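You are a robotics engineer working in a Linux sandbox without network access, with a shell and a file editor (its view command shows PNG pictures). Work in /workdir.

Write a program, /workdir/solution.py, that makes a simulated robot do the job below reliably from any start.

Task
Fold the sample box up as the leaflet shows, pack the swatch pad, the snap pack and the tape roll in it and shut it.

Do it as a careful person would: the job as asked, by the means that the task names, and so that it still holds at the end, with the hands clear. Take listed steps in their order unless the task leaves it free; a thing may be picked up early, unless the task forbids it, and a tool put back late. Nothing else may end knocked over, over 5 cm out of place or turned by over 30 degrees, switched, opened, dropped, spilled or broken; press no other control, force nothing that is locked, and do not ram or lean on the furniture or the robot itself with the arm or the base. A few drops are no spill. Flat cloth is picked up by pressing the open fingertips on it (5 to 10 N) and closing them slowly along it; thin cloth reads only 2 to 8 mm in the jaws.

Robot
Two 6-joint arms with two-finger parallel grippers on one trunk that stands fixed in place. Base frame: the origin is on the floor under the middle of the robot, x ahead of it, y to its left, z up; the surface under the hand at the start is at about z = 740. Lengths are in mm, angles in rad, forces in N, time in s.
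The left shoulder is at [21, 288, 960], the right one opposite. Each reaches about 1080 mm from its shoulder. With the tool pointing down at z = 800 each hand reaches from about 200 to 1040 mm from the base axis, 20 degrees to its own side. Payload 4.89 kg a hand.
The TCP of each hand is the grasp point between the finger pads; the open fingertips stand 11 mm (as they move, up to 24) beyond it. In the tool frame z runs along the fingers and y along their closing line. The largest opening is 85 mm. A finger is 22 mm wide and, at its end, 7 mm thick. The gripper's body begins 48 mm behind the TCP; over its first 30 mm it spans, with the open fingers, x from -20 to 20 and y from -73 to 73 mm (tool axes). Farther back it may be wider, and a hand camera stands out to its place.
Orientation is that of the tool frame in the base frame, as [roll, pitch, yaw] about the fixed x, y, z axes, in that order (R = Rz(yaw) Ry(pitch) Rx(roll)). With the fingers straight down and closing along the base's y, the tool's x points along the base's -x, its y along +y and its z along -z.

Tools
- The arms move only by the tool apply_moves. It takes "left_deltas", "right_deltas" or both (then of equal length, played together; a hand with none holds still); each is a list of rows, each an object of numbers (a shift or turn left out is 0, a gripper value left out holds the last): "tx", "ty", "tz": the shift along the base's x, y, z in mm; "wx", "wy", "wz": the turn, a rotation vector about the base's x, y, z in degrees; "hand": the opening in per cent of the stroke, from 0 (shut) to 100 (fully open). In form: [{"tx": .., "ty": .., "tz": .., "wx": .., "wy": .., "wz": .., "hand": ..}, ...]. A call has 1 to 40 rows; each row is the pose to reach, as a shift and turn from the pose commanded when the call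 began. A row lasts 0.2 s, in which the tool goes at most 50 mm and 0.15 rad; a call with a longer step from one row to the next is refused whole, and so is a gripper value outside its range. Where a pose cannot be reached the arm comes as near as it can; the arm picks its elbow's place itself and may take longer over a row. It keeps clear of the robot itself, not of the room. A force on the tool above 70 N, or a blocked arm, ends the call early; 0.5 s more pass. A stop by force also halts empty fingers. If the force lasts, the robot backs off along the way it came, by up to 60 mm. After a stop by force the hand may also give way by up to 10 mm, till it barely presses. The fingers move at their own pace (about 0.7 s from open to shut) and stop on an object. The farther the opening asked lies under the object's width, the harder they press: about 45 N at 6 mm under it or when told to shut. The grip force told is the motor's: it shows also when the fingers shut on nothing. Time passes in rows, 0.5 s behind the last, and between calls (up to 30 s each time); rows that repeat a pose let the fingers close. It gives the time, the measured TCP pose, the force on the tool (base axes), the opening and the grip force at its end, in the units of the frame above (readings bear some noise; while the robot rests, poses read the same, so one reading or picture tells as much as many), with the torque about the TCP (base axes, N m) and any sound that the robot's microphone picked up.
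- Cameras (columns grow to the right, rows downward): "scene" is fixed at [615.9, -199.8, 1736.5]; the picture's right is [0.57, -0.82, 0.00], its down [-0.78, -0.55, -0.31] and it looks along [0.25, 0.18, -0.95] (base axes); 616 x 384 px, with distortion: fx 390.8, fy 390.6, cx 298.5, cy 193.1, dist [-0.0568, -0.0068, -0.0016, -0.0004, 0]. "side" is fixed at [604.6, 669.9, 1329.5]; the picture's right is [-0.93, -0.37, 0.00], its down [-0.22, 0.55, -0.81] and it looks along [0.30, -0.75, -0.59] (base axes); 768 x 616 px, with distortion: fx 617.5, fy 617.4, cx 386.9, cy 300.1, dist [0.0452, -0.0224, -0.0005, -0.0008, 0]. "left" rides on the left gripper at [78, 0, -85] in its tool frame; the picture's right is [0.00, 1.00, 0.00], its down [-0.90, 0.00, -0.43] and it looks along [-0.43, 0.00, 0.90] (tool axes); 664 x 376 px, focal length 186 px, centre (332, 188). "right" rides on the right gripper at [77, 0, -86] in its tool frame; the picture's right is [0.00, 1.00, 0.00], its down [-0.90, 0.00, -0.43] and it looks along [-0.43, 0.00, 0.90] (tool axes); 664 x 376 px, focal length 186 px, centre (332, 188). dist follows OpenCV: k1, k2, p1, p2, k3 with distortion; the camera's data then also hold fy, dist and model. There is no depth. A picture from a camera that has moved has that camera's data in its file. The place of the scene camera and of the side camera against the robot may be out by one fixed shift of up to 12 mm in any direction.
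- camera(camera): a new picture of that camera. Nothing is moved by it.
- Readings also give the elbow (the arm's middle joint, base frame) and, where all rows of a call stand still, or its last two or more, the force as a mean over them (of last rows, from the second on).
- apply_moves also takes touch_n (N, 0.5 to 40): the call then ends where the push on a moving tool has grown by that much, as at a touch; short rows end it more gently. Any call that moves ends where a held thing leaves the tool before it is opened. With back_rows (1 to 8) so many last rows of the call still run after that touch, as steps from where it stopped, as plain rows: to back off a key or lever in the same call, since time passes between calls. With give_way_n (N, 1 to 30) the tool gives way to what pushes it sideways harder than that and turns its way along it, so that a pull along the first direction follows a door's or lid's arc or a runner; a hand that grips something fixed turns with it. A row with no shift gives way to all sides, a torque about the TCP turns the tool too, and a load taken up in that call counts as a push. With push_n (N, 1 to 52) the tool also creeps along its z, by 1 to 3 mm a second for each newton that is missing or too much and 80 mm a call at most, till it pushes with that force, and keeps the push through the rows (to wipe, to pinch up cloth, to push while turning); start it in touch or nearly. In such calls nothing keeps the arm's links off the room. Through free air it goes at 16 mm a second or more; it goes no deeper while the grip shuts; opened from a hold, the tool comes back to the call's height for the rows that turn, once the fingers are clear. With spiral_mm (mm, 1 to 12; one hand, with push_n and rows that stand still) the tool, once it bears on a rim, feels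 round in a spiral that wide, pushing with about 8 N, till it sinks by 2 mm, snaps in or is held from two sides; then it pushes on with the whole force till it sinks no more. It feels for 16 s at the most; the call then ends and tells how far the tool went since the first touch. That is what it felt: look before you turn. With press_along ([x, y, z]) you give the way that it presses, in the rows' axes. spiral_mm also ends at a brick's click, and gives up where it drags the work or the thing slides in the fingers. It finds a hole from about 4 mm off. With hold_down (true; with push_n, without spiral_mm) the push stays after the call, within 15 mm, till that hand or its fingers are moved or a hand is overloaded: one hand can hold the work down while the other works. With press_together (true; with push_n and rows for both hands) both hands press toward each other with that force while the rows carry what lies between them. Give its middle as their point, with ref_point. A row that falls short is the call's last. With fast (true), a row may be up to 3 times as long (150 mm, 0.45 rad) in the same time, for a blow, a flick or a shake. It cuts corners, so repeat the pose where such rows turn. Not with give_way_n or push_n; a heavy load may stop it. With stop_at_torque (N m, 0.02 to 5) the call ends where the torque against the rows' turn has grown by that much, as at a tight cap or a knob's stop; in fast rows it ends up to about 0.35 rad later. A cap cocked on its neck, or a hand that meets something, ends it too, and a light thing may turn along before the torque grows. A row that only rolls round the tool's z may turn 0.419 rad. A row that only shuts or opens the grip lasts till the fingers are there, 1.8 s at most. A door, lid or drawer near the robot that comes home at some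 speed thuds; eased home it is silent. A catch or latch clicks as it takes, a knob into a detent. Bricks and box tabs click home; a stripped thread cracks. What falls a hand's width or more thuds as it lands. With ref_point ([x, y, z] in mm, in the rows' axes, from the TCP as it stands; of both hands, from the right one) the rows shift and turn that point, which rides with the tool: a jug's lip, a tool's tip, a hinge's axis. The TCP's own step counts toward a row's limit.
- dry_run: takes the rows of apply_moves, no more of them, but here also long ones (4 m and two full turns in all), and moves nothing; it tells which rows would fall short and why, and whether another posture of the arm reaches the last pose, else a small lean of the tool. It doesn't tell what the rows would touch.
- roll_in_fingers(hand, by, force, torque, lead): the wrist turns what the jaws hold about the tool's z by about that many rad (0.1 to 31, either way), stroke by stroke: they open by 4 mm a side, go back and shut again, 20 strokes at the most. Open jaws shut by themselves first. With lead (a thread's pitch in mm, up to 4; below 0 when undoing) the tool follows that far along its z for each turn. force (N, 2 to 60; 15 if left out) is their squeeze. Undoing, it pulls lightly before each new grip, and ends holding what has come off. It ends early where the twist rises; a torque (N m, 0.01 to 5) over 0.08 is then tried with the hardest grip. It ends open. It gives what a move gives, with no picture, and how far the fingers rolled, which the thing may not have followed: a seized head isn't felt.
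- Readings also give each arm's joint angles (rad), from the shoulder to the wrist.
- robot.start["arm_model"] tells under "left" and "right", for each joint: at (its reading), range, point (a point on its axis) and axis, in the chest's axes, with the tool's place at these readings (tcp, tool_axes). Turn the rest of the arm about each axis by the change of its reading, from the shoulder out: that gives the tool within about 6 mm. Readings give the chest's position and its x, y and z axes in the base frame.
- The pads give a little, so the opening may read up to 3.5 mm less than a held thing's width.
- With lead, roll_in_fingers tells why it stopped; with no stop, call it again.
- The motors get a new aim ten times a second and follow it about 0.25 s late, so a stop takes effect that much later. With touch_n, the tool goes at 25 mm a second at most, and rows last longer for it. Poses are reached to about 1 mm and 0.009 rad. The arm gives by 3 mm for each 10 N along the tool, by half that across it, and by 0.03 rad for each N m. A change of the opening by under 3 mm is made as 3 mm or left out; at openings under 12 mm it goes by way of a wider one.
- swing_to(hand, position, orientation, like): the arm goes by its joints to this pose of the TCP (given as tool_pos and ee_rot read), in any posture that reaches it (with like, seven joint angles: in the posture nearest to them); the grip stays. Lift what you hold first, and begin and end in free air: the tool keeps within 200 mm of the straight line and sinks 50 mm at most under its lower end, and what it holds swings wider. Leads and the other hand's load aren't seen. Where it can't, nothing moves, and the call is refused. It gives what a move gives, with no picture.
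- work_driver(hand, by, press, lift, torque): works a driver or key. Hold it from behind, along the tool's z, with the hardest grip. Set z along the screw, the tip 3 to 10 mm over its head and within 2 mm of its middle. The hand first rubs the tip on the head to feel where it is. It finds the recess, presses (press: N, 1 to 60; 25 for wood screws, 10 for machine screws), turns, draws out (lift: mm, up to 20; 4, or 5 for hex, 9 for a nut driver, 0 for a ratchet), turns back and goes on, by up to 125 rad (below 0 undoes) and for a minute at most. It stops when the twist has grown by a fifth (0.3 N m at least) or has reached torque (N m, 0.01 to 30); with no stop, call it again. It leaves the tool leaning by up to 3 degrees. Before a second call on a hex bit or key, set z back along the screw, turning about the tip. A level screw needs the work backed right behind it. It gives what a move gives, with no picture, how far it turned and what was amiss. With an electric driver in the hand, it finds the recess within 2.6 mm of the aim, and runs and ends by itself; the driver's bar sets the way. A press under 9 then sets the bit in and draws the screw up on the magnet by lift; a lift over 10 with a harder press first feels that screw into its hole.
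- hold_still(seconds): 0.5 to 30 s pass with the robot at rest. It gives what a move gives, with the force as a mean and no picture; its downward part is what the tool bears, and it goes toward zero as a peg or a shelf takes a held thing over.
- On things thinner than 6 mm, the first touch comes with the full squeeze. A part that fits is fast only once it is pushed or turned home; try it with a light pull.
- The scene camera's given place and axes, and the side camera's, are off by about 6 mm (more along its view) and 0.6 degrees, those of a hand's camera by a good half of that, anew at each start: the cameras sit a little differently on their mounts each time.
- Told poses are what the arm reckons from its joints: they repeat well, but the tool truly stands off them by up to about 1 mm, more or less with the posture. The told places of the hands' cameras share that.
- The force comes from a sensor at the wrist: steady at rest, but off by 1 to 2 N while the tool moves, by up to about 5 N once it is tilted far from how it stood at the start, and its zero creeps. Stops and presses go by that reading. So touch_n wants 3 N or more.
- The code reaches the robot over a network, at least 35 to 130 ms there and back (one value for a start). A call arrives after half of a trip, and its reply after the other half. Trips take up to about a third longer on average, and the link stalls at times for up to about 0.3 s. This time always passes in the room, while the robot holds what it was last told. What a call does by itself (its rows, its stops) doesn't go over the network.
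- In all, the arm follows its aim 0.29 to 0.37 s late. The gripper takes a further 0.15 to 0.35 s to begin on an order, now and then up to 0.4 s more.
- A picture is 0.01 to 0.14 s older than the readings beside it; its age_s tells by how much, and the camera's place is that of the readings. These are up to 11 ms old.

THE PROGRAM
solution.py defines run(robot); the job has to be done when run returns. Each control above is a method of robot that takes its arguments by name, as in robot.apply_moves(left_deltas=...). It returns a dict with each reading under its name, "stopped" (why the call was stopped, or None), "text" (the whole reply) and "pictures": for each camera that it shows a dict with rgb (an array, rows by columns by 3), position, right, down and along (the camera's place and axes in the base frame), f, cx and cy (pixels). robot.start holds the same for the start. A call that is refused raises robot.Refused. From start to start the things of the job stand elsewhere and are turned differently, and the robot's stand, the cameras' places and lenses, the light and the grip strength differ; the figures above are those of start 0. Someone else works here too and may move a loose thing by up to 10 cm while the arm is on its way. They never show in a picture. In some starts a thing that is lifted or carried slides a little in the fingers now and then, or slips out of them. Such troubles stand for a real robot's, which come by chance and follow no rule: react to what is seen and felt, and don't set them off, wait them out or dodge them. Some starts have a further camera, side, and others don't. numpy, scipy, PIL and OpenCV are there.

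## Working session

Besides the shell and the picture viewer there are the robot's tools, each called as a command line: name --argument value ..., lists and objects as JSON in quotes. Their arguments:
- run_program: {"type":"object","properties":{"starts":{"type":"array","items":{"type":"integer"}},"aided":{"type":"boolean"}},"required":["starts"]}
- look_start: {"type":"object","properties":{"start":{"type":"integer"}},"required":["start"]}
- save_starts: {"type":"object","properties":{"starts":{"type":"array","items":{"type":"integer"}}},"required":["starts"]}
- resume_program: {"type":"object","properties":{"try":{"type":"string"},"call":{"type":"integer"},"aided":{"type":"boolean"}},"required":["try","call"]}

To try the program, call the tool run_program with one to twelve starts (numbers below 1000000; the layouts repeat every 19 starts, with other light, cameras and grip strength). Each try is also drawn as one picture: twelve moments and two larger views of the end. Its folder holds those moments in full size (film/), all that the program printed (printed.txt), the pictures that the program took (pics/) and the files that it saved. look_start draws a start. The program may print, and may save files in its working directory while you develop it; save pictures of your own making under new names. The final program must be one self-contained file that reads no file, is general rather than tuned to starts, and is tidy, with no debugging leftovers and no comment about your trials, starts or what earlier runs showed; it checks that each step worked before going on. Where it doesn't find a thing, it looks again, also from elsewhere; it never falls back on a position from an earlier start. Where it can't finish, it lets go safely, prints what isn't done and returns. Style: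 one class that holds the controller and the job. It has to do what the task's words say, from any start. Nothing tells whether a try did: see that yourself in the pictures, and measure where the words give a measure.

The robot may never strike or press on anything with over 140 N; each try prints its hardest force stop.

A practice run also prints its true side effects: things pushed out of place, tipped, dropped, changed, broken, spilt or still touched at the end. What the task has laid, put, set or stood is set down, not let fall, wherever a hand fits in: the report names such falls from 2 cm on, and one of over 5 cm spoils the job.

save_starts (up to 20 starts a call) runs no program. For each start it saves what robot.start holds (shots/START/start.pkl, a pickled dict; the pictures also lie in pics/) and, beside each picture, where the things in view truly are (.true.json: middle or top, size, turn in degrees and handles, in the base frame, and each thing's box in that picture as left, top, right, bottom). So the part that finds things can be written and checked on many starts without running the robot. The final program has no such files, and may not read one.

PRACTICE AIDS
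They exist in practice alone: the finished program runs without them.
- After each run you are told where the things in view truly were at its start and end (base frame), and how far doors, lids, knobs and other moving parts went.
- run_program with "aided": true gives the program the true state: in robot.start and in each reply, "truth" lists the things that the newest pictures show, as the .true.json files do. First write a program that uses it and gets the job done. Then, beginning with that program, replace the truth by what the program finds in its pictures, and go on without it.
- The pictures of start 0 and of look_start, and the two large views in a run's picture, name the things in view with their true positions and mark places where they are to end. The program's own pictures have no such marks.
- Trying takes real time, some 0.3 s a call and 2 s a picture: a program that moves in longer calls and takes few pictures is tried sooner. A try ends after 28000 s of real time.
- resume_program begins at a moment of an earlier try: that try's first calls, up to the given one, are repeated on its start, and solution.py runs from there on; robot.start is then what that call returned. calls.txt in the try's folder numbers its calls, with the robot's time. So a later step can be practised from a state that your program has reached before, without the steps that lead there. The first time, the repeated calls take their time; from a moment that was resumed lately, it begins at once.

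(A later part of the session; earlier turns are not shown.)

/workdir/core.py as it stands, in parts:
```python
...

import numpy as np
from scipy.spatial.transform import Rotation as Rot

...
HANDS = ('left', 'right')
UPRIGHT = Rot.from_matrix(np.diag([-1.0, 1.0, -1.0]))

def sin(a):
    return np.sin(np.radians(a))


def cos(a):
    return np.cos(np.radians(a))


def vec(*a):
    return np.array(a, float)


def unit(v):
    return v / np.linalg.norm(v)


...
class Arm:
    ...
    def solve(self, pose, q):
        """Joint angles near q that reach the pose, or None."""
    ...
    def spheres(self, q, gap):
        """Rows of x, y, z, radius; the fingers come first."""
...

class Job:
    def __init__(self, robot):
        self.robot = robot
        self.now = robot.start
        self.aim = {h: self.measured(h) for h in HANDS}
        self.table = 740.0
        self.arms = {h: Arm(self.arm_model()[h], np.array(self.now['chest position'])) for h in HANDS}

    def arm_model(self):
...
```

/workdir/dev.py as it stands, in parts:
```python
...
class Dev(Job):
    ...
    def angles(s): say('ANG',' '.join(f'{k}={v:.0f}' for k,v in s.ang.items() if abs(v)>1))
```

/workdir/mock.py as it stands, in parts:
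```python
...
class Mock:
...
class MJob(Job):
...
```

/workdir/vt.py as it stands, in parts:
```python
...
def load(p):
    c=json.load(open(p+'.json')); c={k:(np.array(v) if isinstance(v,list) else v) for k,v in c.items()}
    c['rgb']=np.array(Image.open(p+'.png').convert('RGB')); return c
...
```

```bash
cd /workdir && python3 - <<'E'
s=open('core.py').read()
a=s.index("class Job:")
s=s[:a]+'''def mirrored(half):
    return half + [(-x, y) for x, y in half[::-1]]


# The flat blank: for each panel its parent, a point of its crease, the way it runs from there, and its outline.
PANELS = {'base': (None, (0, 0), Y, mirrored([(86.5, -81.5), (86.5, 81.5)])),
          'front wall': ('base', (0, -81.5), -Y, mirrored([(87.5, -132.6), (87.5, -81.5)])),
          'wall top': ('front wall', (0, -132.6), -Y, mirrored([(83, -139.3), (83, -132.6)])),
          'inner wall': ('wall top', (0, -139.3), -Y,
                         mirrored([(31, -186.5), (33, -189.5), (61, -189.5), (63, -186.5), (80, -186.5), (83, -139.3)])),
          'back wall': ('base', (0, 81.5), Y, mirrored([(86, 81.5), (86, 132.6)])),
          'lid': ('back wall', (0, 132.6), Y, mirrored([(82, 132.6), (82, 285.7)])),
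          'flap': ('lid', (0, 285.7), Y, mirrored([(76, 285.7), (64, 327.5)]))}
for _s in (-1, 1):
    for _name, _parent, _crease, _out, _outline in [
            (('side', _s), 'base', (86.5, 0), _s * X, [(86.5, -78), (136.5, -78), (136.5, 78), (86.5, 78)]),
            (('wing', _s), 'lid', (82, 0), _s * X, [(82, 139), (94, 144), (109, 160), (122, 186), (122, 262), (82, 278)])] + [
            (('ear', _s, t), ('side', _s), (0, t * 78.2), t * Y,
             [(88, t * 78.2), (134.5, t * 78.2), (134.5, t * 124), (118, t * 136.5), (88, t * 136.5)][::t]) for t in (-1, 1)]:
        PANELS[_name] = (_parent, (_s * _crease[0], _crease[1]), _out, [(_s * x, y) for x, y in _outline][::_s])


def panel_frames(folds):
    """Turn and shift that take each panel from the flat blank to its place at these crease angles."""
    frames = {None: (np.eye(3), np.zeros(3))}
    for name, (parent, crease, out, _) in PANELS.items():
        r, t = frames[parent]
        a, pivot = folds.get(name, 0), vec(*crease, 1.5)
        turn = np.eye(3) + (cos(a) - 1) * (np.outer(out, out) + np.outer(Z, Z)) + sin(a) * (np.outer(Z, out) - np.outer(out, Z))
        frames[name] = (r @ turn, t + r @ (pivot - turn @ pivot))
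    return frames


def rim_points(spacing=6.0):
    """Points along the outlines of all panels: panel number, place and outward direction in the flat blank."""
    found = []
    for number, (_, _, _, outline) in enumerate(PANELS.values()):
        for a, b in zip(np.array(outline), np.roll(outline, -1, axis=0)):
            n = int(np.linalg.norm(b - a) / spacing)
            found += [(number, vec(*(a + (b - a) * (k + 0.5) / n), 1.5), np.cross(unit(vec(*(b - a), 0)), Z)) for k in range(n)]
    return [np.array(column) for column in zip(*found)]


RIM = rim_points()


def box_axes(yaw):
    """Columns: across the box away from the robot, along it toward the lid, up."""
    return np.column_stack([vec(cos(yaw), sin(yaw), 0) * np.sign(cos(yaw)), vec(-sin(yaw), cos(yaw), 0), Z])


def sample(image, pixels):
    return cv2.remap(image, np.clip(pixels, -9, 9999).astype(np.float32), None, cv2.INTER_LINEAR)


class View:
    """One picture with its camera; colours are taken relative to those of the table."""

    def __init__(self, picture, mount, spheres):
        self.picture = picture
        self.size = picture['rgb'].shape[:2]
        self.matrix = np.array([[picture['f'], 0, picture['cx']], [0, picture.get('fy', picture['f']), picture['cy']], [0, 0, 1.0]])
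        self.dist = np.array(picture.get('dist', np.zeros(5)), float)
        self.remount(mount)
        pixels = np.indices(self.size)[::-1].reshape(2, -1).T.astype(np.float32)
        rays = np.c_[cv2.undistortPoints(pixels[:, None], self.matrix, self.dist)[:, 0], np.ones(len(pixels))] @ self.axes.T
        rays = (rays / np.linalg.norm(rays, axis=1)[:, None]).reshape(*self.size, 3).astype(np.float32)
        centres, radii = spheres[:, :3] - self.position, spheres[:, 3] + 3
        square = (centres ** 2).sum(1) - radii ** 2
        hidden = (rays[::2, ::2] @ centres[square > 900].T.astype(np.float32) > np.sqrt(square[square > 900])).any(2)
        self.free = cv2.resize(1 - hidden.astype(np.float32), self.size[::-1])
        self.ground = self.position + rays * ((TABLE - self.position[2]) / np.minimum(rays[..., 2:], -1e-3))
        rgb = picture['rgb'].astype(np.float32) + 4
        middle = rgb[(np.abs(self.ground[..., :2] - (770, -50)) < (170, 480)).all(2) & (self.free > 0)]
        self.rgb = rgb / np.median(middle[middle[:, 2] >= np.percentile(middle[:, 2], 65)], axis=0)
        self.red, self.green, self.blue = np.log(cv2.GaussianBlur(self.rgb, (0, 0), 0.8)).transpose(2, 0, 1)
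        warmth = self.red - self.blue
        self.card = ((warmth > 0.36) & (self.red - self.green > 0.2 * warmth) & (self.red > -1.7)).astype(np.float32)

    def remount(self, mount):
        """Corrects the camera by a shift (mm) and a turn (degrees) in its own axes."""
        axes = np.column_stack([self.picture[k] for k in ('right', 'down', 'along')])
        self.position = np.array(self.picture['position']) + axes @ mount[:3]
        self.axes = axes @ Rot.from_rotvec(mount[3:], degrees=True).as_matrix()

    def project(self, points):
        d = (points - self.position) @ self.axes
        x, y = (d[..., i] / np.maximum(d[..., 2], 5) for i in (0, 1))
        k1, k2, p1, p2, k3 = self.dist
        r = x * x + y * y
        g = 1 + r * (k1 + r * (k2 + r * k3))
        x, y = x * g + 2 * p1 * x * y + p2 * (r + 2 * x * x), y * g + p1 * (r + 2 * y * y) + 2 * p2 * x * y
        return np.stack([x, y], -1) * self.matrix.diagonal()[:2] + self.matrix[:2, 2] - 0.5

    def plan(self, image, z):
        """The image as a map of the level plane at height z, on GRID."""
        return sample(image, self.project(GRID + Z * z))

    def silhouette(self, place, folds):
        mask, frames, axes = np.zeros(self.size, np.uint8), panel_frames(folds), box_axes(place[2])
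        for name, (_, _, _, outline) in PANELS.items():
            r, t = frames[name]
            corners = (np.array([(x, y, z) for x, y in outline for z in (0, 3)]) @ r.T + t) @ axes.T + vec(*place[:2], TABLE)
            cv2.fillConvexPoly(mask, cv2.convexHull(np.round(self.project(corners) * 16).astype(np.int32)), 1, shift=4)
        return mask.astype(np.float32)

    def rim(self, place, folds):
        """Where the panels' outlines show: pixels, outward directions and distances."""
        frames, axes = panel_frames(folds), box_axes(place[2])
        r, t = (np.array([frames[name][i] for name in PANELS])[RIM[0]] for i in (0, 1))
        r = axes @ r
        points = np.einsum('nij,nj->ni', r, RIM[1]) + t @ axes.T + vec(*place[:2], TABLE)
        pixels = self.project(points)
        along, out, face = (self.project(points + np.einsum('nij,nj->ni', r, d)) - pixels
                            for d in (np.cross(Z, RIM[2]), RIM[2], 0 * RIM[2] + 1.5 * Z))
        normal = along[:, ::-1] * (1, -1) / (np.linalg.norm(along, axis=1)[:, None] + 1e-9)
        normal *= np.where((normal * out).sum(1) < 0, -1, 1)[:, None]
        return pixels + normal * np.abs((normal * face).sum(1))[:, None], normal

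    def match(self, place, folds, reach):
        """Finds the card's border near the expected one: point numbers, pixels, directions, and how many were sought."""
        pixels, normal = self.rim(place, folds)
        def along(image, steps):
            return sample(image, pixels[:, None] + normal[:, None] * np.asarray(steps)[None, :, None])
        sought = (along(self.silhouette(place, folds), [2.5, 4]).max(1) < 0.3) & (along(self.free, [-4, 0, 4]).min(1) > 0.99)
        steps = np.arange(-reach - 3, reach + 3.1, 0.5)
        colour, card = along(self.rgb, steps), along(self.card, steps)
        slope = np.linalg.norm(colour[:, 8:-4] - colour[:, 4:-8], axis=2)
        score = slope * (card[:, :-12] + card[:, 2:-10] > 0.7) * (card[:, 12:] < 0.5) * (along(self.free, steps[12:]) > 0.5)
        best, steps = score.argmax(1), steps[6:-6]
        weight = np.maximum(slope - 0.5 * score.max(1)[:, None], 0) * (np.abs(steps - steps[best][:, None]) <= 1.5)
        offset = (weight * steps).sum(1) / (weight.sum(1) + 1e-9)
        found = np.flatnonzero(sought & (score.max(1) > 0.1))
        return found, (pixels + normal * offset[:, None])[found], normal[found], sought.sum()


'''+s[a:]
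s=s.replace("import numpy as np\n","import cv2\nimport numpy as np\nfrom scipy.optimize import least_squares\n",1)
s=s.replace("UPRIGHT =","TABLE = 740.0\nCELL = 2.0\nGRID = np.stack(np.meshgrid(np.arange(300, 1300, CELL), np.arange(-850, 750, CELL), 0, indexing='ij'), -1)[:, :, 0]\nUPRIGHT =",1)
s+='''
    def search_box(self, view, yaws):
        """The place at which the box's shape best covers the card in the picture."""
        seen = view.plan((2 * view.card - 1) * view.free, TABLE)[::2, ::2]
        best = (-np.inf, None)
        for yaw in yaws:
            shape = view.plan(view.silhouette(vec(780, -50, yaw), self.folds), TABLE)[::2, ::2]
            halo = cv2.dilate(shape, np.ones((9, 9)))
            column, row, width, height = cv2.boundingRect((halo > 0).astype(np.uint8))
            scores = cv2.matchTemplate(seen, (2 * shape - halo)[row:row + height, column:column + width], cv2.TM_CCORR)
            _, score, _, (j, i) = cv2.minMaxLoc(scores / halo.sum())
            if score > best[0]:
                best = (score, vec(780 + (i - row) * 2 * CELL, -50 + (j - column) * 2 * CELL, yaw))
        return best

    def fit(self, views, place, reaches=(10, 6, 3, 2), mount=None):
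        """Fits the box to its border in the views; returns its place, its folds, the camera's mount and the share of the border found."""
        names = list(self.folds)
        guess = np.r_[place, [self.folds[n] for n in names], [] if mount is None else mount]
        doubt = np.r_[30, 30, 10, [1.5] * len(names), [] if mount is None else [3, 3, 3, 0.3, 0.3, 0.3]]
        def unpack(p):
            for view in views if mount is not None else []:
                view.remount(p[-6:])
            return p[:3], dict(zip(names, p[3:]))
        def misses(p):
            state = unpack(p)
            return np.concatenate([((v.rim(*state)[0][found] - pixels) * normal).sum(1) for v, (found, pixels, normal, _) in zip(views, matches)])
        p = guess
        for reach in reaches:
            matches = [view.match(*unpack(p), reach) for view in views]
            for _ in range(2):
                miss = misses(p)
                slopes = np.array([(misses(p + 0.01 * e) - miss) / 0.01 for e in np.eye(len(p))])
                weighted = slopes / (1 + (miss / (reach / 4)) ** 2) * (np.abs(slopes).max(0) < 30)
                p = p - np.linalg.solve(weighted @ slopes.T + np.diag(doubt ** -2.0), weighted @ miss + (p - guess) / doubt ** 2)
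        self.debug = matches, misses(p)
        return (*unpack(p), p[-6:], (np.abs(misses(p)) < 1).sum() / max(40, sum(m[3] for m in matches)))

    def find_edge(self, view):
        """The table's front edge as x at y = 0 and its slope."""
        ys, xs = np.arange(-450, 400, 10.0), np.arange(440, 740, 1.0)
        pixels = view.project(np.stack(np.broadcast_arrays(xs, ys[:, None], TABLE), -1))
        blue, usable = sample(view.rgb[..., 2], pixels), sample(view.free * (1 - view.card), pixels) > 0.9
        rise = np.clip(blue[:, 8:] - blue[:, :-8], 0, None) * usable[:, 8:] * (blue[:, :-8] < 0.7)
        slopes = np.arange(-0.25, 0.25, 0.004)
        columns = np.clip(np.arange(rise.shape[1]) + np.round(slopes[:, None, None] * ys[:, None]).astype(int), 0, rise.shape[1] - 1)
        scores = rise[np.arange(len(ys))[:, None], columns].mean(1)
        i, j = np.unravel_index(scores.argmax(), scores.shape)
        return xs[j + 4], slopes[i], scores.max()
'''
open('core.py','w').write(s)
E
cat > t4.py <<'E'
from mock import *
import json,time
from PIL import Image
ims=[]
for n in range(19):
    j=MJob(Mock(n)); j.folds={}; st=j.robot.start
    sp=np.vstack([j.arms[h].spheres(np.array(st[h+'_joint angles'])[j.arms[h].used],85) for h in HANDS])
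    t0=time.time(); v=View(st['pictures']['scene'],np.zeros(6),sp); t1=time.time()
    sc,pl=j.search_box(v,range(-178,180,4)); t2=time.time()
    p,_,_,share=j.fit([v],pl,(5,3,2)); t3=time.time()
    d=json.load(open(f'shots/{n}/pics/000_scene.true.json')); d=d if isinstance(d,list) else d.get('things',d); b=[t for t in d if t['name']=='sample box'][0]
    e=j.find_edge(v)
    print(n,round(sc,2),pl-p,p-[*b['centre'][:2],b['yaw']],round(share,2),'edge',e[0],round(np.degrees(e[1]),1),round(e[2],2),np.diff([t0,t1,t2,t3]))
    im=v.plan(np.clip(v.rgb*200*(.5+.5*v.free[...,None]),0,255).astype(np.uint8),740); im[v.plan(v.card,740)>.5,0]=255
    cv2.line(im,*[(int((y+850)/2),int((e[0]+e[1]*y-300)/2)) for y in (-600,600)],(0,255,0))
    ims.append(cv2.resize(im[50:450][::-1,::-1],None,fx=.4,fy=.4,interpolation=cv2.INTER_AREA))
ims.append(ims[0]*0)
Image.fromarray(np.vstack([np.hstack(ims[i:i+4]) for i in range(0,20,4)])).save('v/a.png')
E
python3 t4.py
```

```text
0 0.92 [ 0.4 -1.4 -0.2] [ 6.6 13.4  0.2] 0.42 edge 606.0 -0.3 0.43 [0.1 2.1 0. ]
1 0.9 [ 0.7  0.2 -0.1] [-10.7  -6.2   0.1] 0.27 edge 552.0 -2.6 0.41 [0.  1.6 0. ]
2 0.89 [-4.  -1.8 -1.4] [ 8.  14.8 -1.6] 0.41 edge 584.0 -5.6 0.47 [0.  1.7 0. ]
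3 0.89 [-3.4  0.5 -1.5] [ 3.4  2.5 -0.5] 0.47 edge 621.0 0.3 0.44 [0.  1.7 0. ]
4 0.89 [ 2.8 -1.1  1.4] [-11.8  -0.9  -0.4] 0.37 edge 506.0 -1.3 0.39 [0.  1.7 0. ]
5 0.91 [ 1.3 -0.3  0.5] [-0.3 -0.7  0.5] 0.34 edge 534.0 2.2 0.6 [0.  1.7 0. ]
6 0.78 [-0.7  0.5 -0.5] [ -7.3 -15.5  -0.5] 0.98 edge 523.0 -6.5 0.4 [0.  1.6 0. ]
7 0.91 [ 0.2 -0.3 -0.3] [ 7.8 12.3  0.3] 0.65 edge 546.0 4.2 0.41 [0.  1.6 0. ]
8 0.88 [2.8 0.1 1.9] [12.2 -6.1  1.1] 0.46 edge 638.0 -2.9 0.22 [0.  1.7 0. ]
9 0.88 [ 2.2 -0.7 -1.5] [-0.2 -8.3  0.5] 0.87 edge 564.0 4.7 0.52 [0.  1.7 0. ]
10 0.8 [ 0.8  1.1 -0.2] [ 5.2  0.9 -0.8] 0.8 edge 562.0 4.0 0.43 [0.  1.7 0. ]
11 0.91 [1.9 0.3 0.4] [-7.9  6.7  0.6] 0.59 edge 555.0 -7.2 0.35 [0.  1.7 0. ]
12 0.85 [ 0.9 -0.7 -1.3] [-12.9   3.7  -0.7] 0.99 edge 556.0 7.0 0.27 [0.  1.7 0. ]
13 0.87 [-3.2  1.7 -1.7] [ 5.2  2.3 -0.3] 0.86 edge 555.0 -3.1 0.54 [0.  1.8 0. ]
14 0.89 [-3.4 -1.  -1.2] [-14.6  13.   -0.8] 0.58 edge 546.0 -6.5 0.62 [0.  1.7 0. ]
15 0.92 [-1.1 -1.5 -0.4] [ 9.1  3.5 -0.6] 0.23 edge 571.0 -4.5 0.48 [0.  1.8 0. ]
16 0.89 [-3.4 -0.6 -1.3] [ 7.4 -5.4  0.3] 0.68 edge 575.0 -6.1 0.57 [0.  1.7 0. ]
17 0.87 [-1.6  3.  -0.4] [-2.4 -7.   0.4] 0.37 edge 596.0 -2.9 0.23 [0.  1.7 0. ]
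18 0.85 [-1.3  6.6  0.9] [15.3 -7.6  0.1] 0.49 edge 550.0 -1.5 0.59 [0.  1.7 0. ]
```

View /workdir/v/a.png

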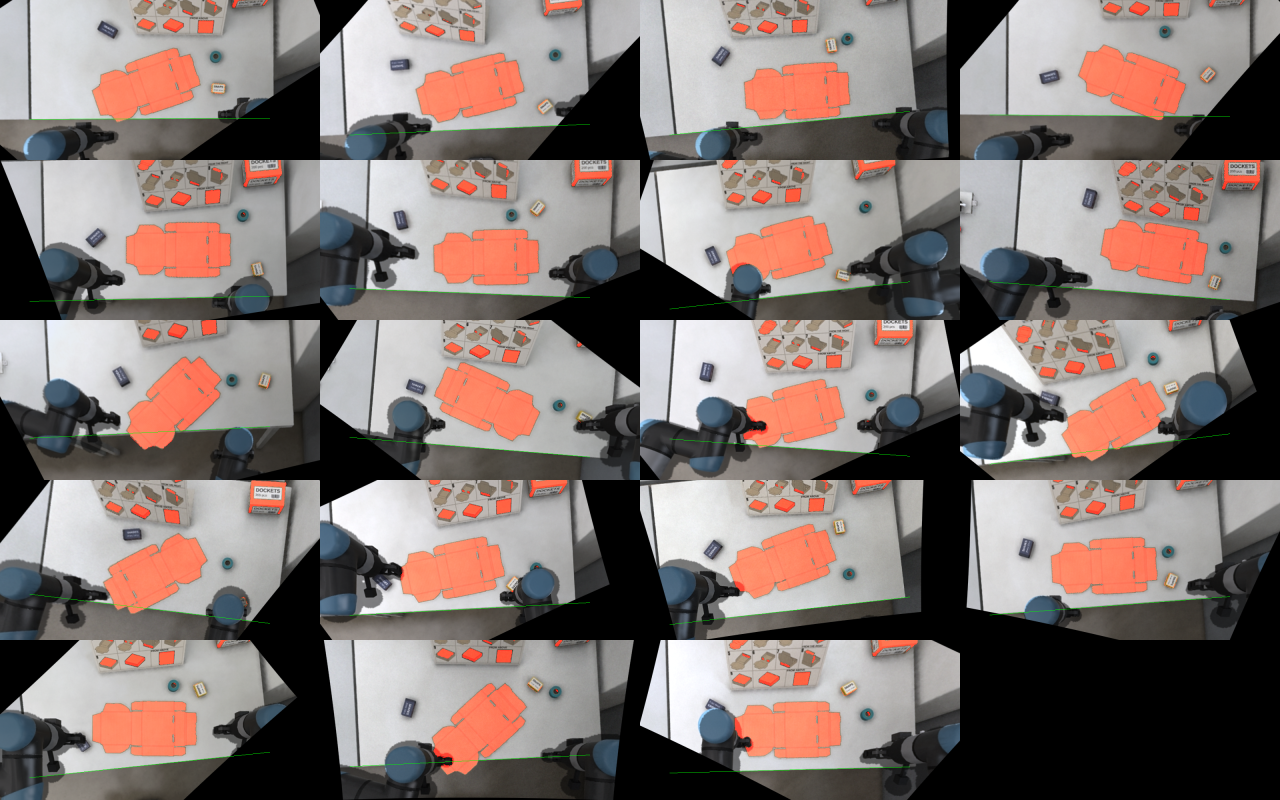

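```bash
cd /workdir && cat > t5.py <<'E'
from mock import *
import json
from PIL import Image
ims=[]
for n,c in ((0,'scene'),(3,'scene'),(14,'scene'),(12,'right'),(13,'right'),(7,'right'),(16,'left'),(13,'left')):
    j=MJob(Mock(n)); st=j.robot.start
    sp=np.vstack([j.arms[h].spheres(np.array(st[h+'_joint angles'])[j.arms[h].used],85) for h in HANDS])
    v=View(st['pictures'][c],np.zeros(6),sp)
    d=json.load(open(f'shots/{n}/pics/000_{c}.true.json')); d=d if isinstance(d,list) else d.get('things',d)
    for t in d:
        if t['name'] in('swatch pad','snap pack','tape roll'):
            g=np.stack(np.meshgrid(np.arange(-60,60,.75),np.arange(-60,60,.75),10,indexing='ij'),-1)[:,:,0]+t['centre']
            px=v.project(g); im=sample(v.rgb,px); ims.append(np.clip(im*200,0,255).astype(np.uint8))
            m=np.linalg.norm(g[...,:2]-t['centre'][:2],axis=2)<24
            if c!='scene': print(n,c,t['name'],*[np.percentile(sample(x,px)[m],[10,50,90]).round(2).tolist() for x in (v.red-v.green,v.green-v.blue,v.green)])
while len(ims)%8: ims.append(ims[0]*0)
Image.fromarray(np.vstack([np.hstack(ims[i:i+8]) for i in range(0,len(ims),8)])).save('v/a.png')
E
python3 t5.py
```

```text
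12 right swatch pad [-0.02, 0.03, 0.08] [-0.03, 0.03, 0.08] [-3.01, -2.46, -2.12]
12 right snap pack [0.0, 0.01, 0.06] [0.01, 0.02, 0.14] [-0.28, -0.11, -0.03]
12 right tape roll [-0.45, -0.25, 0.15] [-0.05, -0.02, 0.31] [-1.64, -0.53, -0.42]
13 right swatch pad [-0.05, -0.04, -0.02] [-0.23, -0.2, -0.11] [-0.8, -0.63, -0.19]
13 right snap pack [0.01, 0.01, 0.07] [-0.01, 0.0, 0.16] [-0.24, -0.03, 0.05]
13 right tape roll [-0.67, 0.0, 0.11] [-0.08, 0.04, 0.17] [-1.51, -1.32, -0.63]
7 right swatch pad [-0.01, 0.02, 0.04] [-0.06, -0.02, 0.02] [-2.92, -2.19, -2.09]
7 right snap pack [0.01, 0.02, 0.08] [0.02, 0.04, 0.25] [-0.67, -0.29, -0.18]
7 right tape roll [-0.73, -0.42, 0.15] [-0.06, -0.01, 0.36] [-1.79, -0.92, -0.82]
16 left swatch pad [-0.06, -0.04, -0.02] [-0.27, -0.21, -0.09] [-1.01, -0.84, -0.35]
16 left snap pack [0.01, 0.02, 0.04] [0.0, 0.04, 0.1] [-0.31, -0.06, 0.01]
16 left tape roll [-0.62, -0.32, 0.12] [-0.07, -0.02, 0.26] [-1.29, -0.57, -0.42]
13 left swatch pad [-0.05, -0.04, -0.01] [-0.22, -0.16, -0.08] [-0.82, -0.55, -0.08]
13 left snap pack [0.0, 0.01, 0.06] [0.0, 0.01, 0.14] [-0.24, -0.04, 0.07]
13 left tape roll [-0.6, -0.18, 0.13] [-0.07, -0.01, 0.27] [-1.3, -0.67, -0.23]
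```

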